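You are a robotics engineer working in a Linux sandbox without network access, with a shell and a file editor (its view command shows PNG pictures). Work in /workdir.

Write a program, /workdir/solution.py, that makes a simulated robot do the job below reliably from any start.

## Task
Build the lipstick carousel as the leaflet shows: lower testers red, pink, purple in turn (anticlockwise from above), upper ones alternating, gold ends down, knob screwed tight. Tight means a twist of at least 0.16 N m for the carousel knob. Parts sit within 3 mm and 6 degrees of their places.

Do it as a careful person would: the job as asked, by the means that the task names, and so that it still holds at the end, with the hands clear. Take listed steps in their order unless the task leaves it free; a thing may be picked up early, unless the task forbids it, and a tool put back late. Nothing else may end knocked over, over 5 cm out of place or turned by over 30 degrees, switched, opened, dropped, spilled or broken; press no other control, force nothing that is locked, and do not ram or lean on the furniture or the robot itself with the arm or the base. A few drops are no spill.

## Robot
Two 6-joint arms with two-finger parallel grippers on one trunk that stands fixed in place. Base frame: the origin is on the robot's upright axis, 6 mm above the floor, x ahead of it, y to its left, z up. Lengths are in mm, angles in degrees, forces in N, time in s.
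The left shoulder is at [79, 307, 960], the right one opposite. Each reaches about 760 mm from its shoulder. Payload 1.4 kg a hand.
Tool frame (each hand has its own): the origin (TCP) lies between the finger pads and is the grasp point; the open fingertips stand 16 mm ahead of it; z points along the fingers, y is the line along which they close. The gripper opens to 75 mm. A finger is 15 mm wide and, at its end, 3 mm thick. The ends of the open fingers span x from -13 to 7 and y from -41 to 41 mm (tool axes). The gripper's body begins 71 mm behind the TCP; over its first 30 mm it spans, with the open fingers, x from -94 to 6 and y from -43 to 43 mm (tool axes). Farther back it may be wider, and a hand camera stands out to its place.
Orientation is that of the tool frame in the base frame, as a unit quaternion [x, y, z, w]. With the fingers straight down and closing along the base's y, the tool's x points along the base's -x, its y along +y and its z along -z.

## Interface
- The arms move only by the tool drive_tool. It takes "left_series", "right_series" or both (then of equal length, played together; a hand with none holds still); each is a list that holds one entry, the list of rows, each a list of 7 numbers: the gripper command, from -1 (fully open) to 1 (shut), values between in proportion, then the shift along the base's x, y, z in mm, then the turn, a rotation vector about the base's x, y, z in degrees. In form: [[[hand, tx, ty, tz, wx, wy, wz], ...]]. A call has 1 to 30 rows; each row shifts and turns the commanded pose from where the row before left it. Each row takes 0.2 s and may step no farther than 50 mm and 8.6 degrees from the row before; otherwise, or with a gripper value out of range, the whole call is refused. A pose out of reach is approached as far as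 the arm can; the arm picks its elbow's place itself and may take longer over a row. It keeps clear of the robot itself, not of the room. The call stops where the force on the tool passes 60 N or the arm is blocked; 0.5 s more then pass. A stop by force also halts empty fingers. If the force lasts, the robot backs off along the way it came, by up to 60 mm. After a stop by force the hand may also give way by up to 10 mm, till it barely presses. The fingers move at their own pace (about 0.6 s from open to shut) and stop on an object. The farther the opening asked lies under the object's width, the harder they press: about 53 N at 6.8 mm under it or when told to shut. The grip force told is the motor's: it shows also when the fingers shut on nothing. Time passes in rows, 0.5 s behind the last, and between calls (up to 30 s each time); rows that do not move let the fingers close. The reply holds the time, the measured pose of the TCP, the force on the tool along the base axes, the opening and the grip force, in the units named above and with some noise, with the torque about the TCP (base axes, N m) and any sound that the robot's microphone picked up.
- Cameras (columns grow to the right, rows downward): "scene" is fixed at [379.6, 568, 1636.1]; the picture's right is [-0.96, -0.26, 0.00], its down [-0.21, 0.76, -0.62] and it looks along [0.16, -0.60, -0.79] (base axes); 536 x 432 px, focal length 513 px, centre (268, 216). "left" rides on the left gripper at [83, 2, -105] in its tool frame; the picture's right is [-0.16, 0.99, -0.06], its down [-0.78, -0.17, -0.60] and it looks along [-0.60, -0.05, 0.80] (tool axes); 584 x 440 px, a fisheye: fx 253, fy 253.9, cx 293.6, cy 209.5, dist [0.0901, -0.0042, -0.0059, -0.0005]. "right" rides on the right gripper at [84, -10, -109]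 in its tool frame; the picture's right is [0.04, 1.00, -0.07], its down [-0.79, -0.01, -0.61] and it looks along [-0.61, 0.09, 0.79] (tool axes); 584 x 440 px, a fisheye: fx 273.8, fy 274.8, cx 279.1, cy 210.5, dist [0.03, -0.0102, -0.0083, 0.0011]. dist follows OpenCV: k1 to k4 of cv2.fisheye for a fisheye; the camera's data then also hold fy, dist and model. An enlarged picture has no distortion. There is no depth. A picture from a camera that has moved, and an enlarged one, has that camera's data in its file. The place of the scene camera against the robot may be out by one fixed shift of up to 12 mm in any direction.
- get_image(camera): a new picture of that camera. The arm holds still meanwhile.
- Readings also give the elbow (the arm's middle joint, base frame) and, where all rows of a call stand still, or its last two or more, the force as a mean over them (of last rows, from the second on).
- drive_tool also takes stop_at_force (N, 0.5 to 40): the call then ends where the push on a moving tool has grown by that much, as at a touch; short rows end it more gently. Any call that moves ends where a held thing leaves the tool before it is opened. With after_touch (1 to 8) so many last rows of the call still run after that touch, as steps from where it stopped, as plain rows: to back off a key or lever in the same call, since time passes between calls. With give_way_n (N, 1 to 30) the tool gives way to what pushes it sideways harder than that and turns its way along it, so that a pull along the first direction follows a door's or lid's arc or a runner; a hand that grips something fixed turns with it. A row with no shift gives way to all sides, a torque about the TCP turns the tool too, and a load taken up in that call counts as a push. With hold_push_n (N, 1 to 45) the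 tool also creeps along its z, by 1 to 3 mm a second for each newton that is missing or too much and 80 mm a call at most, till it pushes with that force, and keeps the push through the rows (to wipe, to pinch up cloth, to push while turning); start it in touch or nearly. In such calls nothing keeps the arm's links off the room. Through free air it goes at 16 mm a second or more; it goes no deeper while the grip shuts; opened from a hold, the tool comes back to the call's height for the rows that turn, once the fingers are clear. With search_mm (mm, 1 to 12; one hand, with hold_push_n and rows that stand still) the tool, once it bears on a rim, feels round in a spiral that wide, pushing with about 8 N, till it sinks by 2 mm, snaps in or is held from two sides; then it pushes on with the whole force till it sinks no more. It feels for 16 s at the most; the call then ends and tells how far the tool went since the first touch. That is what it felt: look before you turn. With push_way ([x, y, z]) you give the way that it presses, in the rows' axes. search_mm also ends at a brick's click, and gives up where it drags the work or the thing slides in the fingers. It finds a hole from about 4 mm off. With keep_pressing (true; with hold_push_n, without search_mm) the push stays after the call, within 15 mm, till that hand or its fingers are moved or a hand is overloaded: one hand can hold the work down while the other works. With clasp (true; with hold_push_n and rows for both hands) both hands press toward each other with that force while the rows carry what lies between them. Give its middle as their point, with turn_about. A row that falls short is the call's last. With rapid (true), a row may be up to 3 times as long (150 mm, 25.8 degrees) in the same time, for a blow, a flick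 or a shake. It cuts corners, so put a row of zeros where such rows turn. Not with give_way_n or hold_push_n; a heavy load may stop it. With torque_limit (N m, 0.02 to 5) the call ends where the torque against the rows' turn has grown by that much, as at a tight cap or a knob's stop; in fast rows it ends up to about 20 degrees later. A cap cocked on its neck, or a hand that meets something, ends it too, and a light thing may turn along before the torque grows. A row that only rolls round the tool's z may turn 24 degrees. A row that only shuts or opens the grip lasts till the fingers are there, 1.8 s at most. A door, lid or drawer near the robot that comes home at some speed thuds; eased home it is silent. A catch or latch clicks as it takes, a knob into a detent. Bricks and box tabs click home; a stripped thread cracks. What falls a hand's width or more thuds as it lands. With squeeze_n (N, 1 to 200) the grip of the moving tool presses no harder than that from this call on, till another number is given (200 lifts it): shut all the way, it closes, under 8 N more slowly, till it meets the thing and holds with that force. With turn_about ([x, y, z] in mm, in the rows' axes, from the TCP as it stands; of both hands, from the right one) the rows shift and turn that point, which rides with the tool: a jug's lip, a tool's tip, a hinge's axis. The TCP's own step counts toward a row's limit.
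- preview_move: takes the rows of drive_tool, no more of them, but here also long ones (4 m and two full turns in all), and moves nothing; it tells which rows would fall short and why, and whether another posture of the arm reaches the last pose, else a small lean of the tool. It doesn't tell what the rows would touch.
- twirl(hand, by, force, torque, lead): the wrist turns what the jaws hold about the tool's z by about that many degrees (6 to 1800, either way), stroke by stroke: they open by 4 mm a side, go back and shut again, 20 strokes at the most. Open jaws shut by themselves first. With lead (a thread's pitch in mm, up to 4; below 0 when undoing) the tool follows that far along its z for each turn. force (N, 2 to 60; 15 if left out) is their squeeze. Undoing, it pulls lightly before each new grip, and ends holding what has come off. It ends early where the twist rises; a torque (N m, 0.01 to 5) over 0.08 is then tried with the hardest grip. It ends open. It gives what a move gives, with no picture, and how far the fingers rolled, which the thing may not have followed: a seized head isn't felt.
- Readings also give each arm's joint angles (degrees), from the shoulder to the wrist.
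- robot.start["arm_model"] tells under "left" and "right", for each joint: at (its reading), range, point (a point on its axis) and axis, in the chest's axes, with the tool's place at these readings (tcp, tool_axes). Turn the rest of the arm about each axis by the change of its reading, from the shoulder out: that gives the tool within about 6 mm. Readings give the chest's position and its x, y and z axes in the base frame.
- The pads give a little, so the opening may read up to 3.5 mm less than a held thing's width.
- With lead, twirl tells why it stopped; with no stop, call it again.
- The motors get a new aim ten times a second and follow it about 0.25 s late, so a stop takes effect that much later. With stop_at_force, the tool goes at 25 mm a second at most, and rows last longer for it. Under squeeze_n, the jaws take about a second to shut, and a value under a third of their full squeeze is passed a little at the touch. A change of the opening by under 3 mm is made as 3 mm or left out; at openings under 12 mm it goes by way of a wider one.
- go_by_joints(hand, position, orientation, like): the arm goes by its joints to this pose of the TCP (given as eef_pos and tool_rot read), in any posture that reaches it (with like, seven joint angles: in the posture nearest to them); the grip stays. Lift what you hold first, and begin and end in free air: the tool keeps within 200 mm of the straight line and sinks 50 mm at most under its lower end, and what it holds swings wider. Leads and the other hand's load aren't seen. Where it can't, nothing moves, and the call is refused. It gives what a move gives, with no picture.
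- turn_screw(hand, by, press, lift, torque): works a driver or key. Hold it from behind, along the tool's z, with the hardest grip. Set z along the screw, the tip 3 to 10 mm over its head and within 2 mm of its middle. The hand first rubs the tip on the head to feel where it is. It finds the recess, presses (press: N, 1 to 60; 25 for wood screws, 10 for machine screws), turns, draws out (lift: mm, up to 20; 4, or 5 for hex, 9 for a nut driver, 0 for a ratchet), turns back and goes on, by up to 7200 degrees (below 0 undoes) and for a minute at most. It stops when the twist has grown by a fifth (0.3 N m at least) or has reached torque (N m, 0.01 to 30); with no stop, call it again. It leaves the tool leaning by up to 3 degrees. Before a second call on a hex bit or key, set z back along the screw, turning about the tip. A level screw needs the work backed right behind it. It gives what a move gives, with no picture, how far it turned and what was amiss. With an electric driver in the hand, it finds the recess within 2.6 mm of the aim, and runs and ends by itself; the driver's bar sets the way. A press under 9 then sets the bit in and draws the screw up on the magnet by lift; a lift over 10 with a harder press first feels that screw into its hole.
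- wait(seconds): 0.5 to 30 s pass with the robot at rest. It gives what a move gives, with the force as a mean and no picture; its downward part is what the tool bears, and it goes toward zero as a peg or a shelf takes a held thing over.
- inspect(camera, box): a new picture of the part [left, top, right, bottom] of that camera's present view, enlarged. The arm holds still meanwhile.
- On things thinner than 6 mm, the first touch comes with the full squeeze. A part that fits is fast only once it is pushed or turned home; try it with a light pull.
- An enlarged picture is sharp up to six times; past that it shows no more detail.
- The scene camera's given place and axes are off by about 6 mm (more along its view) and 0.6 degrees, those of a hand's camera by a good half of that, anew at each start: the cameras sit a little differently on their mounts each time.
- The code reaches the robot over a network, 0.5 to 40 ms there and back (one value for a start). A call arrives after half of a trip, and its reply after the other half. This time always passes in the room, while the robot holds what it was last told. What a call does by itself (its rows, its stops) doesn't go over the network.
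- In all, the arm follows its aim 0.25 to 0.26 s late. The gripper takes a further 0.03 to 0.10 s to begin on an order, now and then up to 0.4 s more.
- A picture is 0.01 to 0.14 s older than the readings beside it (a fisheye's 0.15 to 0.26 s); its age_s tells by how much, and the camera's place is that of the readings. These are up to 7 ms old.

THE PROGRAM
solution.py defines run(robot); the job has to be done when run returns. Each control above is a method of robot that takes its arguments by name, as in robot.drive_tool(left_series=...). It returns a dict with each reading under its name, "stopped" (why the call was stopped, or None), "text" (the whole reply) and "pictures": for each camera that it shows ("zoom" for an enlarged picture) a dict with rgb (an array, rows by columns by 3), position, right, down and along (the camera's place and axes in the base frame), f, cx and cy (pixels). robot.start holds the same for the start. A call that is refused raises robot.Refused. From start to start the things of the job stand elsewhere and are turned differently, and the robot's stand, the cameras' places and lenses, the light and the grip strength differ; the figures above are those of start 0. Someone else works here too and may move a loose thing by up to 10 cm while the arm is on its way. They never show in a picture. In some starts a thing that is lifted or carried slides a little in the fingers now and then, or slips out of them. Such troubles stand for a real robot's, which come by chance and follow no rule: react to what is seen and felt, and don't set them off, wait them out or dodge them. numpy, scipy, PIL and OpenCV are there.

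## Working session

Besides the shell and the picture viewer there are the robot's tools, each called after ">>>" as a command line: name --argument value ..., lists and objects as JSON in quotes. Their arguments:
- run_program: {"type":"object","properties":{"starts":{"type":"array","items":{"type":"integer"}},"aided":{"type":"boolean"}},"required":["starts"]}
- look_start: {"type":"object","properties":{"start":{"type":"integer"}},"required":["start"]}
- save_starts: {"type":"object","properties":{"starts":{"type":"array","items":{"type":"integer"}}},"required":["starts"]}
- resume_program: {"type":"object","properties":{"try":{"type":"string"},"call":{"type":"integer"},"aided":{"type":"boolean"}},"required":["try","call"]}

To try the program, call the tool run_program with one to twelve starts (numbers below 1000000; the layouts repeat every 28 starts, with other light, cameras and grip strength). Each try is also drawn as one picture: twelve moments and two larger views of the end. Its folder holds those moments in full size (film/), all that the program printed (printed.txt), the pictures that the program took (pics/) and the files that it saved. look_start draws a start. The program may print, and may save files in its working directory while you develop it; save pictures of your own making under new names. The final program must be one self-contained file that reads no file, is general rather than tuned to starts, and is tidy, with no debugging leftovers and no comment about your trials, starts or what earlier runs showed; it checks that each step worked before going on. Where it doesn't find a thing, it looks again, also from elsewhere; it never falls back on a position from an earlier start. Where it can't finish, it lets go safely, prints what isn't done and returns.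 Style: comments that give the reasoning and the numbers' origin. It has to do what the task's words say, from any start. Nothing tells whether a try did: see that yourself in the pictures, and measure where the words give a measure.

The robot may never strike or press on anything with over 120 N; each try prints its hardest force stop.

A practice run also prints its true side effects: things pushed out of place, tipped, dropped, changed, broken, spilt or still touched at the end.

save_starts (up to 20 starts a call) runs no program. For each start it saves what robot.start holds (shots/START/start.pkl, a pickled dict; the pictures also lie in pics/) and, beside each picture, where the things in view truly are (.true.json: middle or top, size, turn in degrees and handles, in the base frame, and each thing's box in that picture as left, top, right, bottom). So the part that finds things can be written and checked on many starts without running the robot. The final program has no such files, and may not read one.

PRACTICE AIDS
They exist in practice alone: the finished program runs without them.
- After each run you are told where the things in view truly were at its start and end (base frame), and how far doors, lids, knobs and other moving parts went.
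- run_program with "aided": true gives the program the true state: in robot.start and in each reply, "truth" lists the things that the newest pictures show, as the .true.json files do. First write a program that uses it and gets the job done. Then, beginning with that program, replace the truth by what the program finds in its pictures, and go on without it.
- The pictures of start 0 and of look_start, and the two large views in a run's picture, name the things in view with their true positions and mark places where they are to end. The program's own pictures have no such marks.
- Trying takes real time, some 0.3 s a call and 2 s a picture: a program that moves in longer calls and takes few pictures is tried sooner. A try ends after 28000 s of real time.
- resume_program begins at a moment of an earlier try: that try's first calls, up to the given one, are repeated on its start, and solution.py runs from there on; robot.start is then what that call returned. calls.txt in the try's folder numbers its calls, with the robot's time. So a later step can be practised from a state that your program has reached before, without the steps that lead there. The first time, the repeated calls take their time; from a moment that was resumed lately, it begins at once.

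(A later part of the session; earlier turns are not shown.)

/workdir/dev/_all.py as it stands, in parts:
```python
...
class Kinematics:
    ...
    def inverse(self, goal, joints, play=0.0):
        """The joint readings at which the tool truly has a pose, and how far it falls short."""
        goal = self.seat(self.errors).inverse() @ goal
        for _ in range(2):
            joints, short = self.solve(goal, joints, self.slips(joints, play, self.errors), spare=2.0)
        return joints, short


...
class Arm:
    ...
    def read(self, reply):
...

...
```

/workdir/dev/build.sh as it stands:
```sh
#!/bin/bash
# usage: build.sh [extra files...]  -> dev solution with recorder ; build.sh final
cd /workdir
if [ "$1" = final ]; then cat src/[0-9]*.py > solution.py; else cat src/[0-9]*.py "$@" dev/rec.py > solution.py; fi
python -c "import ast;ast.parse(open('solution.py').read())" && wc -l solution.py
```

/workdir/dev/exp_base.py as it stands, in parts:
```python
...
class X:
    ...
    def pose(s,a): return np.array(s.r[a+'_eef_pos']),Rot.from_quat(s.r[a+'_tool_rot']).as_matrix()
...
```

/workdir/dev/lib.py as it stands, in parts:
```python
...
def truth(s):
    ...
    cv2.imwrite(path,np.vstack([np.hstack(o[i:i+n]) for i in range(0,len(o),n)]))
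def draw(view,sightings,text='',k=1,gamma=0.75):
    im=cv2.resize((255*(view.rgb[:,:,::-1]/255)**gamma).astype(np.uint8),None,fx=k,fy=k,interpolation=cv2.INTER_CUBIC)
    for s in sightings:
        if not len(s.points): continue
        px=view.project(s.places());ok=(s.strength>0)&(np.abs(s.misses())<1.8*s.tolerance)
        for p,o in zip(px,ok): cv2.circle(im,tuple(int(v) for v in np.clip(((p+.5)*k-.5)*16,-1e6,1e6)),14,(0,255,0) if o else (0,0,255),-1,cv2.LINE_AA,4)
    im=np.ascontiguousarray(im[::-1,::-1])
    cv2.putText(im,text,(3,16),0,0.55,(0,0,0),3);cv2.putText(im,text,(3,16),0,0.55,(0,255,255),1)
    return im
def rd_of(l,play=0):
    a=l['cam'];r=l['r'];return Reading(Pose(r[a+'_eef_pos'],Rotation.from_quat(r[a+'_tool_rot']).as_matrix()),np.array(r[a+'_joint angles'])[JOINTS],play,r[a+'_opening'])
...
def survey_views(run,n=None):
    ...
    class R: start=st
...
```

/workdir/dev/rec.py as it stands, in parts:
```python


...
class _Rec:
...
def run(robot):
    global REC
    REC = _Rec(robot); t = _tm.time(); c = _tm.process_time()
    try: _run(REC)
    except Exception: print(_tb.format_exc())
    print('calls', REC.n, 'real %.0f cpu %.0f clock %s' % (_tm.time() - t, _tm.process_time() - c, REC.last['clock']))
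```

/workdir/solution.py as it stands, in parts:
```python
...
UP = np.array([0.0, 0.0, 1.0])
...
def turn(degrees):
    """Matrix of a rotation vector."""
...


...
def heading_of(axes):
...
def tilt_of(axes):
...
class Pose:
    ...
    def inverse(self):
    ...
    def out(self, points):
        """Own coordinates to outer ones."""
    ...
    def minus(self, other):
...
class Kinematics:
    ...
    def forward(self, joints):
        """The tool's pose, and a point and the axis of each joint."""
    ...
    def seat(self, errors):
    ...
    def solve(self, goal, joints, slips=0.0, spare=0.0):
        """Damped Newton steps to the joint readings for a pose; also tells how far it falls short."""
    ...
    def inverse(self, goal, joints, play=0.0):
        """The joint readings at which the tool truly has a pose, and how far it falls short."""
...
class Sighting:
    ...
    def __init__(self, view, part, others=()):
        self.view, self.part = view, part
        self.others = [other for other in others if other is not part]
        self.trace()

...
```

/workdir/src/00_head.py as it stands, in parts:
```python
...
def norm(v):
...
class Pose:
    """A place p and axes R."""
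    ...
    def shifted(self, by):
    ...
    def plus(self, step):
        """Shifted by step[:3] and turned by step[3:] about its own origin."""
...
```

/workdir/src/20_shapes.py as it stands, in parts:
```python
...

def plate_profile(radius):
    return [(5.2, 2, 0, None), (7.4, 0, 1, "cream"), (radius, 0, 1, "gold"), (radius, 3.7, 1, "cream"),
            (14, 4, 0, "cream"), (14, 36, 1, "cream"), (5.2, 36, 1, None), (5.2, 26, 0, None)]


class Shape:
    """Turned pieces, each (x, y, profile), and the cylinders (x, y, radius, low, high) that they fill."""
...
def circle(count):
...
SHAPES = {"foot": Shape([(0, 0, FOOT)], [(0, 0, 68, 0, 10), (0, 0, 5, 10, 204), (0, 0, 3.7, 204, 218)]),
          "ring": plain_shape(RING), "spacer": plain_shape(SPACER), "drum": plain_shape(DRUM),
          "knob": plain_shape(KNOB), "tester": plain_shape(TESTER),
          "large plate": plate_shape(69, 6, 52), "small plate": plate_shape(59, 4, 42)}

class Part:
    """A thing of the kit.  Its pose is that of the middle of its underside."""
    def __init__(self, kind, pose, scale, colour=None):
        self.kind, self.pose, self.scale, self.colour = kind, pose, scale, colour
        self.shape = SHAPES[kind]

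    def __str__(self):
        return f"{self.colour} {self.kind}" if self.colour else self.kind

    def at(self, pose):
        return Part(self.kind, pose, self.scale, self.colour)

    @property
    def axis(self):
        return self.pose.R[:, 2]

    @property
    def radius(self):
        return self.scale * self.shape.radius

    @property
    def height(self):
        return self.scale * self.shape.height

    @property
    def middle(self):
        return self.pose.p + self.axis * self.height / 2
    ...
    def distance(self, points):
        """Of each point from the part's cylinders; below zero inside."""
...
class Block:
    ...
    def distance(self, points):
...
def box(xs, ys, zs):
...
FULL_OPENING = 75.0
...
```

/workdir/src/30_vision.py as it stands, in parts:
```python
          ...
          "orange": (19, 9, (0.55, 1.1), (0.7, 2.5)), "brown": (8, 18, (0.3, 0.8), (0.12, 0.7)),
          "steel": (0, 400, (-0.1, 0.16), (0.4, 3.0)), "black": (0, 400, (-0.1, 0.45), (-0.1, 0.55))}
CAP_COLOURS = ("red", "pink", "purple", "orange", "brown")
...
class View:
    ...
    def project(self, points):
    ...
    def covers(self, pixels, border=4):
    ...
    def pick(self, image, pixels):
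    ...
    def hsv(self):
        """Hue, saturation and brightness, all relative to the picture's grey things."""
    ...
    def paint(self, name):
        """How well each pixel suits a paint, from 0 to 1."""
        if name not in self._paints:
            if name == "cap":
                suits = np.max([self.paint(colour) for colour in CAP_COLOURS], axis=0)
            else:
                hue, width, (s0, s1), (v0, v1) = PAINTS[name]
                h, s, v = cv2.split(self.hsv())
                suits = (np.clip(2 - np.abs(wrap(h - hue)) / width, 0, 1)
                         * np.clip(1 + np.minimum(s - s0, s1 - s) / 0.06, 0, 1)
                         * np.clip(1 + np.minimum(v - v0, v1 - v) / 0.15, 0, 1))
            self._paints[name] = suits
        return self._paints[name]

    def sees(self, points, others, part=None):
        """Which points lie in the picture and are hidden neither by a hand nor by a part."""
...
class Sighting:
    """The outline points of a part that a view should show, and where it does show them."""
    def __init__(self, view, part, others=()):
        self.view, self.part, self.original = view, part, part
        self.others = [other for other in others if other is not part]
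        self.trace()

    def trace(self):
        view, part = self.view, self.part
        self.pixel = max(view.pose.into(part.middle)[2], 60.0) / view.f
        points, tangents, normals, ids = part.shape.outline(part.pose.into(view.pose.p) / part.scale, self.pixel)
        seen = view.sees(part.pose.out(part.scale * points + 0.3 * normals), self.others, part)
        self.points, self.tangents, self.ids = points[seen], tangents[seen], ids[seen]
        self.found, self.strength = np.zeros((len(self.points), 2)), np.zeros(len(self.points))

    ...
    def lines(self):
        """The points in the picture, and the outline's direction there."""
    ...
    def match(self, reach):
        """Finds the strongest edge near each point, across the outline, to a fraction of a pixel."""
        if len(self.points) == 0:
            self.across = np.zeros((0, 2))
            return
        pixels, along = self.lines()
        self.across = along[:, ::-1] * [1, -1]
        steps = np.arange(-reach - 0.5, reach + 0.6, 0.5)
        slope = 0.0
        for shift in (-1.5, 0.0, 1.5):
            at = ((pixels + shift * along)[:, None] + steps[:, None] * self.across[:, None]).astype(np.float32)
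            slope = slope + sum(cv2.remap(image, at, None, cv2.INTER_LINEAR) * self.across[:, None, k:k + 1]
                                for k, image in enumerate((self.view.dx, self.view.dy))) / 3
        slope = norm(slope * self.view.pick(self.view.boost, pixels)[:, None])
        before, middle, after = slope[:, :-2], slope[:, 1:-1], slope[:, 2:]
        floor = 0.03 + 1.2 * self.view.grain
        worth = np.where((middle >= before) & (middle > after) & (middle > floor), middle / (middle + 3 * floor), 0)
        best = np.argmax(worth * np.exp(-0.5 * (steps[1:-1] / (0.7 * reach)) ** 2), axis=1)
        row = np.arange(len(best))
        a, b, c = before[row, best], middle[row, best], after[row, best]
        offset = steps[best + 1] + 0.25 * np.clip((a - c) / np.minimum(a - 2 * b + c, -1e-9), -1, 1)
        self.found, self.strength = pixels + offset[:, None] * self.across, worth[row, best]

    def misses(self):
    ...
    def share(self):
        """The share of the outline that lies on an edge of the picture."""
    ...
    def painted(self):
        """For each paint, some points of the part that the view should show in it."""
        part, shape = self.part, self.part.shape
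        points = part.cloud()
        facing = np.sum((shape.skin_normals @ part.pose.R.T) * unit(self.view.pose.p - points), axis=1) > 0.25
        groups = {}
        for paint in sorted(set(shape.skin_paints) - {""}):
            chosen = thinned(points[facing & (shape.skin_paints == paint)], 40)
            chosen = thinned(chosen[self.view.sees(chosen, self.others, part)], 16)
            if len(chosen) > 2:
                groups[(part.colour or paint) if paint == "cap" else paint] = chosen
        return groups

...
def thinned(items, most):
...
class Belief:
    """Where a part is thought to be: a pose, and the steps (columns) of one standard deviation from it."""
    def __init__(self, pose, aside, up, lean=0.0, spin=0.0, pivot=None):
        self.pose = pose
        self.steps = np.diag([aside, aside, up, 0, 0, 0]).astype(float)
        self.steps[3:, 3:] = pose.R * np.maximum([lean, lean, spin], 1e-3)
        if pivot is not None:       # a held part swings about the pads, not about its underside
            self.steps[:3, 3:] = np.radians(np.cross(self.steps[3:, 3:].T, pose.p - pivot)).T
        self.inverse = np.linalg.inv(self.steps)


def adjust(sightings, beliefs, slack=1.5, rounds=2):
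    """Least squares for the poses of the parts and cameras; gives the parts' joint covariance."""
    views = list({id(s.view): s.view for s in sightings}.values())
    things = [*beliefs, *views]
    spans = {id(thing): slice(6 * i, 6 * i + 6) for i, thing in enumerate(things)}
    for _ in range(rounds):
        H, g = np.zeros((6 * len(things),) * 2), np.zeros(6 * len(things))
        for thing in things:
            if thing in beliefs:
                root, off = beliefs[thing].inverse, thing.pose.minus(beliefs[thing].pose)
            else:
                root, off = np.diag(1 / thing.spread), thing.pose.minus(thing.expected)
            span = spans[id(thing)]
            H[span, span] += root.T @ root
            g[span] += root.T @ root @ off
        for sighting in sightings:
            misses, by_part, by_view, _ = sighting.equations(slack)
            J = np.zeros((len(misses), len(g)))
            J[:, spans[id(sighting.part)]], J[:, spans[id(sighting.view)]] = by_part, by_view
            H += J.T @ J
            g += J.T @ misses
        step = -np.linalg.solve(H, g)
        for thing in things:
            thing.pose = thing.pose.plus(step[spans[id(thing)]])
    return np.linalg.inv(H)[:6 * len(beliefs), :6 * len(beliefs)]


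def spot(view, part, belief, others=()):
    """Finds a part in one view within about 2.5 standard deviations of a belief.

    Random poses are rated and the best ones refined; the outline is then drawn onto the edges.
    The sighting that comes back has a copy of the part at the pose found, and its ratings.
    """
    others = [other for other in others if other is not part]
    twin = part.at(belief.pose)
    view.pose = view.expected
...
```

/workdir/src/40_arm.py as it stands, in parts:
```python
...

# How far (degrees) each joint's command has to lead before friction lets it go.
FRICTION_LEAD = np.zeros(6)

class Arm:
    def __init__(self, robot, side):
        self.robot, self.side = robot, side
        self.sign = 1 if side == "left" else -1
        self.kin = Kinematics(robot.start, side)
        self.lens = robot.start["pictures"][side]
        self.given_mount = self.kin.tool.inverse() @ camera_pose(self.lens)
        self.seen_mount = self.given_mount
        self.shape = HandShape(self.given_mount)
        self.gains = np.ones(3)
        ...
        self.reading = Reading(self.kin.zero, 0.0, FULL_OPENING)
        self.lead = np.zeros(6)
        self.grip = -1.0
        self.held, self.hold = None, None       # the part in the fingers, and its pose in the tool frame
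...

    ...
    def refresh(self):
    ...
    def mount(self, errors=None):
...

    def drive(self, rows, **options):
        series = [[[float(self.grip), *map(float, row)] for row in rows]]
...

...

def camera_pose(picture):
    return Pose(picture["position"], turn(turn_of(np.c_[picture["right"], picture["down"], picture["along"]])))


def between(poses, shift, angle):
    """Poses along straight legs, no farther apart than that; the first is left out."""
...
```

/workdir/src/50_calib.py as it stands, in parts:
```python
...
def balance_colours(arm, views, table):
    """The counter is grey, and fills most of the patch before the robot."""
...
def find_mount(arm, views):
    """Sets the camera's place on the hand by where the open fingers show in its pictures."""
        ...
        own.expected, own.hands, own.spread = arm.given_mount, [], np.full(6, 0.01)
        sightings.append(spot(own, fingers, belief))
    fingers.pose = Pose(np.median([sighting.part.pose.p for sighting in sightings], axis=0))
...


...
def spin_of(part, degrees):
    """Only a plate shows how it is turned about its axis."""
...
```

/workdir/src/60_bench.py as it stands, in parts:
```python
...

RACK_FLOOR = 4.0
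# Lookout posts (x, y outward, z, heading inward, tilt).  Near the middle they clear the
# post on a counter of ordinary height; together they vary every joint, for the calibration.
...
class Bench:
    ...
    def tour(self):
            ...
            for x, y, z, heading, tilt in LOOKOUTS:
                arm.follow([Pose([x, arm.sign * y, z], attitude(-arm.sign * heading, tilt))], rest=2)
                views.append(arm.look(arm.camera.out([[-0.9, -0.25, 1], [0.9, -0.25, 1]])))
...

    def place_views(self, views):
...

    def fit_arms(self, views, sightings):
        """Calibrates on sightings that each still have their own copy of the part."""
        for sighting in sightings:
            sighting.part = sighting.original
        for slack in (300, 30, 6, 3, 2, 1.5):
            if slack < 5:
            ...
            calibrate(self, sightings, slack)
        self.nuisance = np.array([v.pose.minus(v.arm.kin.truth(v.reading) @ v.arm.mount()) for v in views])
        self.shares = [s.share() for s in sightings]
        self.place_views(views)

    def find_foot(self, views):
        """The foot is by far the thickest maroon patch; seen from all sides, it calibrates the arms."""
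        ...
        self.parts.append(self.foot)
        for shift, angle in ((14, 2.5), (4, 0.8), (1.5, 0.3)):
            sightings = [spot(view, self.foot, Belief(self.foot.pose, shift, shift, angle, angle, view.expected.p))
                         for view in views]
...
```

View /workdir/dev/a.png

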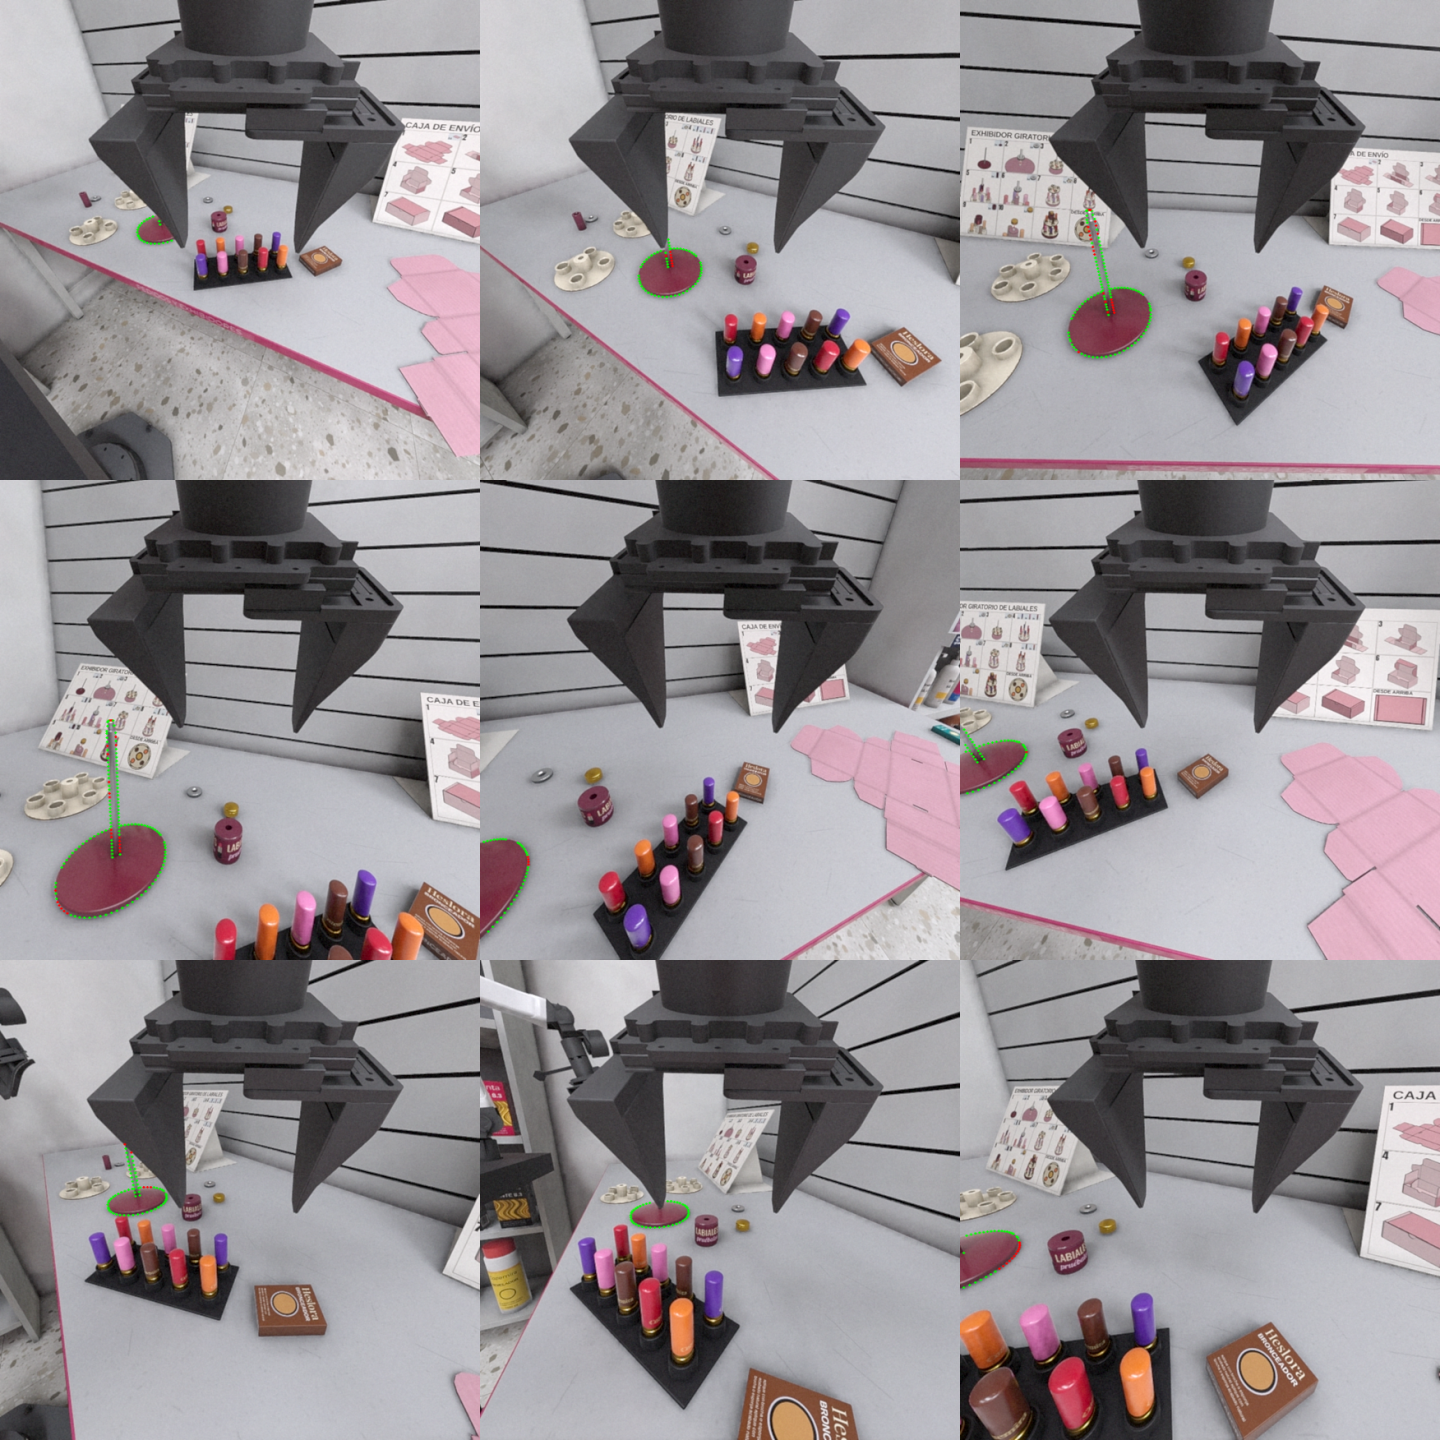

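```bash
cd /workdir && python - <<'E'
s=open('src/30_vision.py').read()
a=s.index("def spot(")
s=s[:a]+'''class Find:
    """A part, sought in one or more views within about 2.5 standard deviations of a belief.

    Random poses are rated and the best ones refined; the outline is then drawn onto the edges.
    self.part is a twin of the part at the pose found; edges, paints and fit rate it from 0 to 1.
    """

    def __init__(self, views, part, belief, others=()):
        self.original, self.part = part, part.at(belief.pose)
        others = [other for other in others if other is not part]
        for view in views:
            view.pose = view.expected
        self.sightings = [s for s in (Sighting(view, self.part, others) for view in views) if len(s.points) >= 10]
        self.edges = self.paints = self.fit = 0.0
        if not self.sightings:
            return
        # The cameras' own doubt is taken as more doubt about the part, so that the views stay put.
        belief = belief.widened(views[0].spread[:3])
        self.part.pose = self.best_pose(belief)
        for reach, slack in ((4, 4.0), (3, 2.5), (2, 1.5)):
            for sighting in self.sightings:
                sighting.trace()
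                sighting.match(reach)
            adjust(self.sightings, {self.part: belief}, slack, fixed=views)
        self.edges, self.paints = self.scorer(200)(np.zeros((1, 6)))[:, 0]
        self.fit = self.mean([sighting.share() for sighting in self.sightings])

    def mean(self, ratings):
        return np.average(ratings, axis=0, weights=[len(sighting.points) + 0.01 for sighting in self.sightings])

    def scorer(self, most):
        scorers = [sighting.scorer(most) for sighting in self.sightings]
        return lambda steps: self.mean([rate(steps) for rate in scorers])

    def best_pose(self, belief):
        rate, dice = self.scorer(40 + 60 // len(self.sightings)), np.random.default_rng(0)
        draws = np.vstack([np.zeros(6), dice.normal(size=(1200, 6)) * dice.uniform(0.3, 1.3, (1200, 1))])
        for width, keep in ((0.35, 24), (0.18, 12), (0.08, 6), (0.03, 3), (0.0, 1)):
            edges, paints = rate(draws @ belief.steps.T)
            best = draws[np.argsort(0.006 * np.sum(draws ** 2, axis=1) - edges - 0.4 * paints)[:keep]]
            draws = np.vstack([best, np.repeat(best, 25, axis=0) + width * dice.normal(size=(25 * keep, 6))])
        return belief.pose.plus(belief.steps @ best[0])

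    @property
    def score(self):
        return 0.4 * self.edges + 0.35 * self.fit + 0.25 * self.paints


'''
s=s.replace('''        self.inverse = np.linalg.inv(self.steps)


def adjust(sightings, beliefs, slack=1.5, rounds=2):''','''        self.inverse = np.linalg.inv(self.steps)

    def widened(self, shifts):
        wide = copy.copy(self)
        wide.steps = np.linalg.cholesky(self.steps @ self.steps.T + np.diag(np.r_[shifts, 0, 0, 0] ** 2))
        wide.inverse = np.linalg.inv(wide.steps)
        return wide


def adjust(sightings, beliefs, slack=1.5, fixed=()):''')
s=s.replace("    for _ in range(rounds):\n        H, g","    for _ in range(2):\n        H, g")
s=s.replace("np.diag(1 / thing.spread), thing.pose","np.diag((1e3 if thing in fixed else 1) / thing.spread), thing.pose")
s=s.replace("        self.view, self.part, self.original = view, part, part\n","        self.view, self.part = view, part\n")
s=s.replace("        pixels, along = self.lines()\n        self.across","        reach *= max(1.0, self.tolerance / 0.7)\n        pixels, along = self.lines()\n        self.across")
s=s.replace('''            self._paints[name] = suits''','''                if name == "steel":     # it has the counter's grey, but mirrors light and shade
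                    near, far = (cv2.GaussianBlur(np.abs(cv2.Laplacian(v, -1)), (0, 0), 2.5), 0.02)
                    suits = cv2.GaussianBlur(suits, (0, 0), 2) * np.clip(near / far - 0.7, 0, 1)
            self._paints[name] = suits''')
s=s.replace('"steel": (0, 400, (-0.1, 0.16), (0.4, 3.0))','"steel": (0, 400, (-0.1, 0.16), (0.15, 3.0))')
open('src/30_vision.py','w').write(s)
s=open('src/50_calib.py').read()
s=s.replace("sightings.append(spot(own, fingers, belief))","sightings += Find([own], fingers, belief).sightings")
open('src/50_calib.py','w').write(s)
s=open('src/60_bench.py').read()
s=s.replace('''    def fit_arms(self, views, sightings):
        """Calibrates on sightings that each still have their own copy of the part."""
        for sighting in sightings:
            sighting.part = sighting.original
''','''    def fit_arms(self, views, finds):
        sightings = [sighting for find in finds for sighting in find.sightings]
        for find in finds:
            for sighting in find.sightings:
                sighting.part = find.original
''')
a=s.index("            sightings = [spot(view, self.foot")
s=s[:a]+'''            finds = [Find([view], self.foot, Belief(self.foot.pose, shift, shift, angle, angle, view.expected.p))
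                     for view in views]
            least = 0.85 * np.median([find.edges for find in finds])
            self.fit_arms(views, [find for find in finds if find.edges > least])

    def likely_places(self, part, views, others, most):
        """Places on the counter where the views agree on the part's paint, the likeliest first."""
        paint = part.colour or BODY_PAINTS[part.kind]
        xs, ys = np.arange(330, 850, 4.0), np.arange(-560, 560, 4.0)
        grid = np.stack(np.meshgrid(xs, ys, part.badge[2], indexing="ij"), axis=-1)[:, :, 0]
        votes, voters = np.zeros(grid.shape[:2]), np.full(grid.shape[:2], 0.3)
        for view in views:
            pixels = view.project(grid)
            suits = view.pick(view.paint(paint), pixels)
            # A view in which a (black) finger is in the way has no say.
            weight = view.covers(pixels) * np.maximum(1 - view.pick(view.paint("black"), pixels), suits)
            weight = weight * (300 / norm(grid - view.pose.p)).clip(0, 1) ** 2
            votes, voters = votes + weight * suits, voters + weight
        size = min(part.radius, 50) / 4
        votes = ndimage.gaussian_filter(votes / voters, 0.5 * size) - 0.5 * ndimage.gaussian_filter(votes / voters, 1.5 * size)
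        peaks = (votes == ndimage.maximum_filter(votes, int(2 * size) + 1)) & (votes > 0.05)
        places = grid[peaks][np.argsort(-votes[peaks])]
        for other in others:
            places = places[other.distance(places) > 2]
        return places[:most]

    def best_views(self, part, views, others, most):
        """The views that show most of a part."""
        cloud = thinned(part.cloud(), 30)
        worth = [view.sees(cloud, others).mean() ** 2 * view.f / norm(part.middle - view.pose.p) for view in views]
        return [views[i] for i in np.argsort(worth)[::-1][:most] if worth[i] > 0.1]

    def search(self, part, views, others):
        """Seeks a part all over the counter, in the attitude and at the height that it has; gives the best find."""
        finds = []
        for place in self.likely_places(part, views, others, 6):
            trial = part.at(part.pose.shifted(place - part.badge))
            chosen = self.best_views(trial, views, others, 3)
            if len(part.shape.cups):
                spins = np.arange(0, 360 / len(part.shape.cups), 15)
                trial = max((Find(chosen[:1], part, Belief(trial.pose.plus([0, 0, 0, 0, 0, spin]), 8, 0.5, 0, 5), others)
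                             for spin in spins), key=lambda find: find.score).part
            finds.append(Find(chosen, part, Belief(trial.pose, 4, 0.8, 0, spin_of(part, 3)), others))
            print('    ', part, finds[-1].part.pose.p, np.array([finds[-1].edges, finds[-1].fit, finds[-1].paints, finds[-1].score]))
            if finds[-1].score > SURE:
                break
        return max(finds, key=lambda find: find.score, default=None)

    def find_parts(self, views):
        for kind, colour in KIT:
            height = self.table + (kind == "tester") * RACK_FLOOR * self.scale
            find = self.search(Part(kind, Pose([0, 0, height]), self.scale, colour), views, self.parts)
            if find:
                find.part.found = find
                self.parts.append(find.part)


'''
s=s.replace("((14, 2.5), (4, 0.8), (1.5, 0.3))","((14, 2.5), (3, 0.6))")
s=s.replace('''RACK_FLOOR = 4.0
''','''KIT = ([(kind, None) for kind in ("large plate", "small plate", "drum", "spacer")]
       + [("tester", colour) for colour in 2 * CAP_COLOURS] + [(kind, None) for kind in ("knob", "ring", "ring")])
BODY_PAINTS = {"foot": "maroon", "large plate": "cream", "small plate": "cream", "drum": "maroon", "spacer": "maroon",
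               "knob": "gold", "ring": "steel"}
RACK_FLOOR = 4.0
SURE = 0.75
''')
open('src/60_bench.py','w').write(s)
s=open('src/20_shapes.py').read()
s=s.replace('''    @property
    def reach(self):''','''    @property
    def badge(self):
        """A point amid the part's own paint: on a disc, in a tester's cap, else in the middle."""
        return self.pose.p + self.axis * (6 if self.shape.radius > 50 else self.height * (0.8 if self.colour else 0.5))

    @property
    def reach(self):''')
open('src/20_shapes.py','w').write(s)
E
cd dev; cat >> lib.py <<'E'
KN={'carousel foot':'foot','thrust ring':'ring','large carousel plate':'large plate','small carousel plate':'small plate','spacer tube':'spacer','sign drum':'drum','carousel knob':'knob'}
def tname(t): return KN.get(t['name'],t['name'].replace('lipstick ',''))
def compare(B,T,quiet=False):
    P=[];Q=[];miss=[]
    for t in T:
        c=[p for p in B.parts if str(p)==tname(t) and norm(p.middle-t['centre'])<22]
        if c:P.append(c[0].middle);Q.append(t['centre'])
        else: miss.append((tname(t),t['centre']))
    P=np.array(P);Q=np.array(Q);p=P-P.mean(0);q=Q-Q.mean(0);R=Rotation.align_vectors(p,q)[0];q=R.apply(q);k=(p*q).sum()/(q*q).sum()
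    return f"shift {P.mean(0)-Q.mean(0)} turn {R.as_rotvec(degrees=True)} stretch {k:.4f} res {(p-k*q).std(0)} MISS {miss}"
E
cat > t9.py <<'E'
from lib import *
o=[]
for s in map(int,sys.argv[1:]):
    t0=time.time();st,B,V=survey_views(f'008_start{s}')
    for a in B.arms:
        v=[x for x in V if x.arm is a];balance_colours(a,v,B.table);ss=find_mount(a,v)
    B.find_foot(V);t1=time.time();B.find_parts(V)
    print(s,compare(B,st['truth']),round(t1-t0),round(time.time()-t1))
E
python t9.py 29
```

```text
     large plate [414.67 216.46 753.03] [0.31 0.25 0.49 0.33]
     large plate [600.05 267.76 752.64] [0.74 0.66 0.5  0.65]
     large plate [781.81 197.09 753.95] [0.1  0.22 0.37 0.21]
     large plate [843.97 217.19 754.17] [0.11 0.23 0.39 0.22]
     large plate [755.8  463.43 754.1 ] [0.07 0.2  0.39 0.19]
     large plate [780.01 361.65 754.16] [0.09 0.22 0.42 0.22]
     small plate [413.35 214.6  752.79] [0.75 0.59 0.66 0.67]
     small plate [772.97 213.62 753.25] [0.05 0.29 0.43 0.23]
     small plate [848.81 215.34 753.32] [0.19 0.22 0.43 0.26]
     small plate [773.62 491.72 754.83] [0.12 0.18 0.43 0.22]
     small plate [773.85 343.12 753.57] [0.09 0.26 0.46 0.24]
     small plate [ 311.68 -266.1   754.46] [0.12 0.24 0.35 0.22]
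     drum [600.41 -89.25 752.07] [0.83 0.94 0.73 0.84]
     spacer [494.44 377.09 751.01] [0.71 0.56 0.37 0.57]
     spacer [534.19  46.52 754.26] [0.25 0.38 0.95 0.47]
     spacer [ 513.12 -193.88  754.78] [0.34 0.36 0.49 0.38]
     spacer [514.93  28.11 754.37] [0.16 0.31 1.   0.42]
     spacer [ 503.47 -258.09  755.62] [0.72 0.35 0.63 0.57]
     spacer [512.01  66.25 753.67] [0.2  0.39 1.   0.47]
     red tester [ 500.56 -269.42  758.3 ] [0.75 0.54 0.66 0.65]
     red tester [ 458.85 -140.08  756.63] [0.65 0.64 0.49 0.61]
     red tester [464.84 106.48 758.15] [0.07 0.09 0.   0.06]
     red tester [464.15  81.84 757.47] [0.12 0.22 0.   0.12]
     red tester [446.46  97.59 758.02] [0.14 0.14 0.   0.1 ]
     red tester [470.11  -2.37 758.51] [-0.01  0.26  0.45  0.2 ]
     pink tester [ 511.11 -207.11  757.66] [0.69 0.61 0.52 0.62]
     pink tester [ 447.74 -202.26  757.56] [0.78 0.58 0.56 0.66]
     pink tester [ 354.17 -505.29  758.36] [-0.01  0.27  0.02  0.1 ]
     pink tester [ 359.48 -464.72  758.71] [0.02 0.3  0.03 0.12]
     pink tester [ 341.28 -418.62  758.47] [-0.01  0.26  0.02  0.09]
     pink tester [ 347.83 -371.53  759.19] [0.03 0.35 0.02 0.14]
     purple tester [ 421.09 -168.57  757.8 ] [0.82 0.55 0.56 0.66]
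     purple tester [ 564.19 -273.5   756.7 ] [0.64 0.61 0.61 0.62]
     orange tester [ 484.7  -173.65  758.08] [0.6  0.5  0.53 0.55]
     orange tester [ 526.97 -302.62  757.78] [0.81 0.52 0.71 0.68]
     orange tester [ 557.16 -376.51  759.11] [0.3  0.28 0.24 0.28]
     orange tester [ 549.18 -329.25  758.64] [0.26 0.19 0.   0.17]
     orange tester [755.33 320.96 759.99] [0.26 0.47 0.   0.27]
     orange tester [ 549.46 -362.83  758.58] [0.3  0.26 0.01 0.21]
     brown tester [755.61 320.62 759.64] [0.27 0.45 0.24 0.33]
     brown tester [ 537.27 -240.73  756.56] [0.54 0.6  0.58 0.57]
     brown tester [ 474.61 -236.1   758.45] [0.66 0.43 0.64 0.57]
     brown tester [729.99 513.16 758.72] [0.17 0.21 0.13 0.18]
     brown tester [505.64  95.31 757.96] [-0.01  0.13  0.25  0.1 ]
     brown tester [493.11  45.19 757.74] [0.27 0.3  0.47 0.33]
     red tester [ 458.41 -140.09  756.78] [0.67 0.54 0.52 0.59]
     red tester [464.84 106.48 758.15] [0.07 0.09 0.   0.06]
     red tester [464.15  81.84 757.47] [0.12 0.22 0.   0.12]
     red tester [446.46  97.59 758.02] [0.14 0.14 0.   0.1 ]
     red tester [470.11  -2.37 758.51] [-0.01  0.26  0.45  0.2 ]
     red tester [481.08 -17.7  758.45] [-0.04  0.19  0.28  0.12]
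     pink tester [ 511.11 -207.11  757.66] [0.69 0.61 0.52 0.62]
     pink tester [ 354.17 -505.29  758.36] [-0.01  0.27  0.02  0.1 ]
     pink tester [ 359.48 -464.72  758.71] [0.02 0.3  0.03 0.12]
     pink tester [ 341.28 -418.62  758.47] [-0.01  0.26  0.02  0.09]
     pink tester [ 347.83 -371.53  759.19] [0.03 0.35 0.02 0.14]
     pink tester [577.63 -88.68 757.09] [0.18 0.26 0.02 0.17]
     purple tester [ 564.01 -273.87  756.78] [0.68 0.66 0.6  0.65]
     orange tester [ 484.54 -173.86  757.24] [0.68 0.56 0.47 0.59]
     orange tester [ 557.16 -376.51  759.11] [0.3  0.28 0.24 0.28]
     orange tester [ 549.18 -329.25  758.64] [0.26 0.19 0.   0.17]
     orange tester [755.33 320.96 759.99] [0.26 0.47 0.   0.27]
     orange tester [ 549.46 -362.83  758.58] [0.3  0.26 0.01 0.21]
     orange tester [ 546.1  -384.65  759.72] [0.16 0.39 0.08 0.22]
     brown tester [755.61 320.62 759.64] [0.27 0.45 0.24 0.33]
     brown tester [ 537.25 -240.71  756.3 ] [0.55 0.6  0.58 0.57]
     brown tester [ 474.86 -235.55  757.34] [0.58 0.53 0.67 0.59]
     brown tester [729.99 513.16 758.72] [0.17 0.21 0.13 0.18]
     brown tester [505.64  95.31 757.96] [-0.01  0.13  0.25  0.1 ]
     brown tester [493.11  45.19 757.74] [0.27 0.3  0.47 0.33]
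     knob [686.95 -65.81 754.43] [0.91 0.75 0.83 0.83]
     ring [716.07  36.01 752.33] [0.47 0.64 0.99 0.66]
     ring [725.   180.02 753.48] [0.24 0.33 0.5  0.33]
     ring [ 847.63 -491.84  754.17] [0.35 0.29 0.49 0.36]
     ring [721.28 353.32 754.08] [0.14 0.36 0.38 0.28]
     ring [711.07 466.78 753.42] [0.22 0.35 0.35 0.3 ]
     ring [722.06 533.51 755.15] [0.25 0.34 0.58 0.37]
     ring [725.   180.02 753.48] [0.24 0.33 0.5  0.33]
     ring [ 847.63 -491.84  754.17] [0.35 0.29 0.49 0.36]
     ring [721.28 353.32 754.08] [0.14 0.36 0.38 0.28]
     ring [711.07 466.78 753.42] [0.22 0.35 0.35 0.3 ]
     ring [722.06 533.51 755.15] [0.25 0.34 0.58 0.37]
     ring [532.48 398.81 753.58] [0.62 0.48 0.68 0.59]
29 shift [-5.87 -8.69  3.28] turn [-0.1   0.09 -1.14] stretch 0.9996 res [0.69 0.58 0.73] MISS [] 5 16
```

```bash
cd /workdir && python - <<'E'
s=open('src/40_arm.py').read()
s=s.replace('''# How far (degrees) each joint's command has to lead before friction lets it go.
FRICTION_LEAD = np.zeros(6)''','''# How far (degrees) each joint's command has to lead before friction lets it go, as the
# readings show it; a little on the low side, so that corrections do not overshoot.
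FRICTION_LEAD = np.array([0.16, 0.33, 0.28, 0.3, 0.21, 0.2])''')
s=s.replace("        self.lead = np.zeros(6)\n        self.grip","        self.command, self.droop = self.kin.tool, np.zeros(6)\n        self.grip")
a=s.index("    def drive(self");b=s.index("def camera_pose")
s=s[:a]+'''    def drive(self, commands, **options):
        """Sends the arm through commanded poses, one a row; tells why it stopped, if it did."""
        rows = []
        for command in between([self.command, *commands], 49.0, 8.5):
            rows.append([self.grip, *map(float, np.round(command.minus(self.command), 4))])
            self.command = command
        for first in range(0, len(rows), 30):
            reply = self.robot.drive_tool(**{self.side + "_series": [rows[first:first + 30]]}, **options)
            self.other.read(reply)
            self.read(reply)
            if reply["stopped"]:
                note("STOP", self.side, reply["stopped"])  #D
                self.command = self.kin.forward(self.reading.joints)[0]
                return reply["stopped"]
        return None

    def follow(self, poses, pace=35.0, **options):
        """Goes straight from one true pose to the next, by that many mm a row."""
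        joints, play, half_play = self.reading.joints, self.reading.play, self.kin.errors[10]
        commands, way = [], np.zeros(6)
        for pose in between([self.pose, *poses], pace, min(7.0, pace / 2)):
            goal = self.kin.inverse(pose, joints)[0]
            # The first joint has to take up its play before the arm turns; under 0.2 mm that is not worth it.
            wanted = goal[0] - (joints[0] - half_play * play)
            if abs(wanted) > 0.02:
                play = np.sign(wanted)
            goal[0] += half_play * play
            way, joints = np.clip(way + (goal - joints) / 0.04, -1, 1), goal
            commands.append(self.kin.forward(joints + self.droop + way * FRICTION_LEAD)[0])
        # The last row stands still, so that the next picture (0.25 s old) shows the arm at rest.
        stopped = self.drive(commands + commands[-1:], **options)
        if not stopped:
            self.droop += 0.3 * np.clip(joints - self.reading.joints, -0.3, 0.3)
            if abs(joints[0] - self.reading.joints[0]) < 0.3 and len(commands) > 3:
                self.reading.play = play
                self.refresh()
        return stopped

    def settle(self, goal, within, tries=4):
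        """Goes to a pose till it is met within so many mm (ahead, aside and up)."""
        frame = turn([0, 0, heading_of(goal.R)])
        for _ in range(tries):
            miss = goal.minus(self.pose)
            if np.all(np.abs(miss[:3] @ frame) < within) and norm(miss[3:]) < 0.7:
                break
            self.follow([goal], pace=12)

    def nudge(self, point, shift, **options):
        """Shifts a point of the tool by a few mm.

        Each joint that moves comes to rest a little at random, so only the shoulder and two
        wrist joints move; the others are commanded to where they stick.
        """
        _, points, axes = self.kin.forward(self.reading.joints)
        moving = [1, 3, 4]
        slopes = np.radians(np.cross(axes[moving], point - points[moving])).T
        step = np.zeros(6)
        step[moving] = np.linalg.solve(slopes.T @ slopes + 0.3 * np.eye(3), slopes.T @ shift)
        lead = self.droop + np.clip(step / 0.05, -1, 1) * FRICTION_LEAD
        count = int(norm(shift) / 4) + 1
        commands = [self.kin.forward(self.reading.joints + lead + step * (i + 1) / count)[0] for i in range(count)]
        goal = self.reading.joints + step
        stopped = self.drive(commands + commands[-1:], **options)
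        self.droop += 0.3 * np.clip(goal - self.reading.joints, -0.3, 0.3)
        return stopped

    def set_fingers(self, opening, **options):
        self.grip = float(np.clip(1 - 2 * opening / FULL_OPENING, -1, 1))
        self.drive([self.command], **options)

    def take(self, part):
        self.held, self.hold = part, self.pose.inverse() @ part.pose

    def links(self, joints):
        """Balls (middle, radius) that cover the forearm and the wrist."""
        _, points, axes = self.kin.forward(joints)
        middles = [points[2] + share * (points[3] - points[2]) for share in np.linspace(0, 1, 9)]
        middles += [(points[3] + points[4]) / 2, points[4], points[4] + 40 * axes[4], points[4] + 80 * axes[4]]
        return self.kin.seat(self.kin.errors).out(middles), 42.0


'''+s[b:]
open('src/40_arm.py','w').write(s)

s=open('src/20_shapes.py').read()
s=s.replace('''          "large plate": plate_shape''','''          "socket": Shape([(0, 0, SOCKET)], [(0, 0, 34, 0, 4), (0, 0, 13.2, 4, 19)]),
          "large plate": plate_shape''')
s=s.replace('''

def plate_profile''','''# One of the rack's cups, with its share of the rack's floor.
SOCKET = [(34, 0, 0, None), (34, 4, 0, None), (13.2, 4, 0, None), (13.2, 19, 0, None), (10, 19, 0, None)]


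def plate_profile''')
s=s.replace("        self.shape = SHAPES[kind]\n","        self.shape = SHAPES[kind]\n        self.sunk = -1.0        # up to this height a cup of the rack hides it\n")
s=s.replace("        return Part(self.kind, pose, self.scale, self.colour)\n","        twin = copy.copy(self)\n        twin.pose = pose\n        return twin\n")
open('src/20_shapes.py','w').write(s)
s=open('src/30_vision.py').read()
s=s.replace("0.3 * normals), self.others, part)\n","0.3 * normals), self.others, part)\n        seen &= (points[:, 2] > part.sunk) | (part.sunk < 0)\n")
s=s.replace("axis=1) > 0.25\n","axis=1) > 0.25\n        facing &= (shape.skin[:, 2] > part.sunk) | (part.sunk < 0)\n")
open('src/30_vision.py','w').write(s)

s=open('src/60_bench.py').read()
s=s.replace("            print('    ', part, finds[-1].part.pose.p, np.array([finds[-1].edges, finds[-1].fit, finds[-1].paints, finds[-1].score]))\n","")
s=s.replace('"drum", "spacer")]','"drum")]').replace('("knob", "ring", "ring")','("spacer", "knob", "ring", "ring")').replace("SURE = 0.75","SURE, LIKELY = 0.6, 0.42")
s=s.replace("        self.nuisance = np.array([v.pose.minus(v.arm.kin.truth(v.reading) @ v.arm.mount()) for v in views])\n        self.shares = [s.share() for s in sightings]\n",
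"        note('calib', len(sightings), np.array([v.pose.minus(v.arm.kin.truth(v.reading) @ v.arm.mount()) for v in views]).std(0), np.mean([s.share() for s in sightings]), 100 * self.scale, self.table)  #D\n")
s=s.replace(", rest=2)",")")
a=s.index("    def find_parts")
s=s[:a]+'''    def find_parts(self, views):
        for kind, colour in KIT:
            part = Part(kind, Pose([0, 0, self.table]), self.scale, colour)
            if colour:
                part.pose, part.sunk = part.pose.shifted(RACK_FLOOR * self.scale * UP), 16.0
            find = self.search(part, views, self.parts)
            note('search', part, find and (find.part.pose.p, find.edges, find.fit, find.paints, find.score))  #D
            if find and find.score > LIKELY:
                self.parts.append(find.part)

    def find_clutter(self, views):
        """Points just over the counter, away from the kit, behind which hardly a view shows bare counter."""
        points = box(np.arange(400, 740, 6), np.arange(-520, 520, 6), self.table + np.array([7, 14, 21, 28]))
        bare, filled = np.zeros(len(points)), np.zeros(len(points))
        for view in views:
            pixels = view.project(points)
            _, saturation, brightness = view.pick(view.hsv(), pixels).T
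            pale = (saturation < 0.35) & (brightness > 0.6)
            bare += view.covers(pixels) & pale
            filled += view.covers(pixels) & (saturation > 0.35)
        points = points[(bare < 1) & (filled >= 3)]
        for part in self.parts:
            points = points[part.distance(points) > 14]
        self.clutter = points

    def survey(self, views):
        for arm in self.arms:
            own = [view for view in views if view.arm is arm]
            balance_colours(arm, own, self.table)
            find_mount(arm, own)
        self.place_views(views)
        self.find_foot(views)
        self.find_parts(views)
        finds = [Find([view], part, Belief(part.pose, 0.7, 0.5), self.parts) for part in self.parts
                 for view in self.best_views(part, views, self.parts, 3 if part.colour else 18 if part.radius > 50 else 6)]
        self.fit_arms(views, [find for find in finds if find.score > LIKELY])
        self.parts += [Part("socket", Pose(np.r_[part.pose.p[:2], self.table]), self.scale)
                       for part in self.parts if part.colour]
        self.find_clutter(views)


'''
open('src/60_bench.py','w').write(s)
E
cat > dev/hooks.py <<'E'


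# ---------------- development hooks (not in the final program) ----------------
_LOG = [None]
def _fmt(a):
    if isinstance(a, (float, np.floating)): return '%.2f' % a
    if isinstance(a, Pose): return '<%s h%.1f t%.1f>' % (np.round(a.p, 1), heading_of(a.R), tilt_of(a.R))
    if isinstance(a, (tuple, list)): return '(' + ' '.join(map(_fmt, a)) + ')'
    if isinstance(a, np.ndarray): return '[' + ' '.join('%.2f' % v for v in a.ravel()) + ']'
    return str(a)
def note(*a):
    r = globals().get('REC')
    if _LOG[0] is not False: print(('%d:' % r.n) if r else '', *map(_fmt, a), file=_LOG[0], flush=True)
def draw(view,sightings,text='',k=1,gamma=0.75):
    im=cv2.resize((255*(view.rgb[:,:,::-1]/255)**gamma).astype(np.uint8),None,fx=k,fy=k,interpolation=cv2.INTER_CUBIC)
    for s in sightings:
        if not len(s.points) or s.view is not view: continue
        px=view.project(s.places());ok=(s.strength>0)&(np.abs(s.misses())<1.8*s.tolerance)
        for p,o in zip(px,ok): cv2.circle(im,tuple(int(v) for v in np.clip(((p+.5)*k-.5)*16,-1e6,1e6)),18,(0,255,0) if o else (255,80,0),-1,cv2.LINE_AA,4)
    im=np.ascontiguousarray(im[::-1,::-1])
    cv2.putText(im,text,(3,20),0,0.7,(0,0,0),4);cv2.putText(im,text,(3,20),0,0.7,(0,255,255),2)
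    return im
def show(tag, views, sightings):
    r = globals().get('REC')
    if r:
        for i, v in enumerate(views):
            cv2.imwrite('d_%04d_%d_%s.jpg' % (r.n, i, tag.replace(' ', '_')), draw(v, sightings, '%d %s' % (r.n, tag)))
E
cd dev; sed -i "s#^_src=.*#_src=''.join(open(f).read() for f in sorted(glob.glob('/workdir/src/[0-9]*.py'))+['/workdir/dev/hooks.py'])#" lib.py
python - <<'E'
s=open('lib.py').read();a=s.index('def draw(');b=s.index('def rd_of');open('lib.py','w').write("import os\nos.environ['OPENBLAS_NUM_THREADS']='1'\n"+s[:a]+s[b:])
s=open('rec.py').read().replace("    REC = _Rec(robot);","    _LOG[0] = open('log.txt', 'w'); REC = _Rec(robot);");open('rec.py','w').write(s)
s=open('build.sh').read().replace("cat src/[0-9]*.py > solution.py","cat src/[0-9]*.py | grep -v '#D$' > solution.py").replace('"$@" dev/rec.py','dev/hooks.py "$@" dev/rec.py');open('build.sh','w').write(s)
E
cat > t9.py <<'E'
from lib import *
for s in map(int,sys.argv[1:]):
    S._LOG[0]=open(f'/tmp/s{s}.txt','w')
    t0=time.time();st,B,V=survey_views(f'008_start{s}');B.survey(V)
    k=[p for p in B.parts if p.kind=='knob'][0]
    print(s,compare(B,st['truth']),'t',round(time.time()-t0),'scale ratio %.4f'%(B.scale*217.6/st['truth'][0]['size'][2]),len(B.parts),len(B.clutter),'knob',k.pose.p,norm(k.pose.p[:2]-[60,-300]).round())
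E
(python t9.py 28 29 30 33 & python t9.py 37 44 52 54; wait); tail -qn1 /tmp/s??.txt; grep -h search /tmp/s??.txt | awk '{print $NF, $2,$3}' | sort | head -20 | tr '\n' ';'
```

```text
28 shift [ 6.09 16.84  0.46] turn [-0.02  0.04  2.49] stretch 0.9989 res [0.43 0.48 0.41] MISS [('ring', [674.0, -44.0, 739.0]), ('ring', [703.0, 241.0, 739.0]), ('small plate', [627.0, 168.0, 753.0]), ('drum', [635.0, -180.0, 758.0]), ('red tester', [410.0, -289.0, 774.0]), ('purple tester', [445.0, -342.0, 774.0])] t 21 scale ratio 0.9875 26 194 knob [ 658.92 -257.76  735.53] 600.0
29 shift [-5.25 -7.76  1.57] turn [-0.08 -0.01 -1.12] stretch 1.0039 res [0.8  1.14 0.83] MISS [('ring', [529.0, 408.0, 754.0])] t 14 scale ratio 0.9934 27 67 knob [690.47 -62.88 751.08] 674.0
30 shift [-12.23  -4.55   1.01] turn [ 0.01 -0.01 -0.4 ] stretch 1.0017 res [0.54 0.69 0.69] MISS [] t 16 scale ratio 0.9905 28 153 knob [ 724.16 -186.92  748.44] 674.0
33 shift [ 9.63 -2.21  2.47] turn [-0.03  0.13 -0.37] stretch 0.9964 res [0.57 0.53 0.82] MISS [] t 18 scale ratio 0.9843 28 225 knob [ 698.11 -308.62  737.95] 638.0
37 shift [-7.06  9.45 -1.09] turn [ 0.01 -0.15  1.18] stretch 1.0074 res [1.1  0.79 0.47] MISS [] t 21 scale ratio 0.9953 28 113 knob [ 623.35 -271.17  735.66] 564.0
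44 shift [ 1.36 14.72 -1.02] turn [0.08 0.1  1.36] stretch 1.0005 res [0.41 0.4  0.53] MISS [] t 15 scale ratio 0.9893 28 336 knob [ 697.64 -147.14  731.03] 656.0
52 shift [-0.91 -9.28  1.59] turn [ 0.01  0.   -0.98] stretch 1.0007 res [0.6  0.67 0.36] MISS [] t 17 scale ratio 0.9940 28 18 knob [ 774.15 -165.31  734.87] 727.0
54 shift [ 3.37 -2.83  0.49] turn [ 0.1   0.05 -0.27] stretch 1.0004 res [0.61 0.69 0.72] MISS [] t 16 scale ratio 0.9911 28 123 knob [ 736.45 -132.92  733.38] 697.0
 calib 79 [0.69 0.55 0.39 0.02 0.03 0.05] 0.78 100.75 735.36
 calib 64 [0.45 0.75 0.47 0.11 0.05 0.13] 0.80 100.89 750.94
 calib 81 [0.90 0.66 0.19 0.03 0.04 0.08] 0.79 91.95 748.34
 calib 82 [0.58 0.45 0.33 0.03 0.02 0.09] 0.74 104.49 737.94
 calib 68 [1.68 0.34 0.25 0.05 0.04 0.11] 0.78 103.37 735.66
 calib 86 [0.32 0.43 0.80 0.06 0.05 0.06] 0.76 102.29 730.95
 calib 70 [0.32 0.36 0.26 0.02 0.04 0.06] 0.80 101.41 734.32
 calib 85 [0.28 0.46 0.69 0.07 0.07 0.08] 0.75 94.74 733.38
0.35) ring ([723.55;0.40) red tester;0.43) spacer ([575.03;0.47) pink tester;0.48) large plate;0.49) ring ([730.81;0.51) ring ([697.23;0.52) brown tester;0.54) brown tester;0.55) orange tester;0.55) red tester;0.56) brown tester;0.56) small plate;0.57) pink tester;0.57) pink tester;0.57) red tester;0.57) red tester;0.57) red tester;0.59) large plate;0.59) orange tester;
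```

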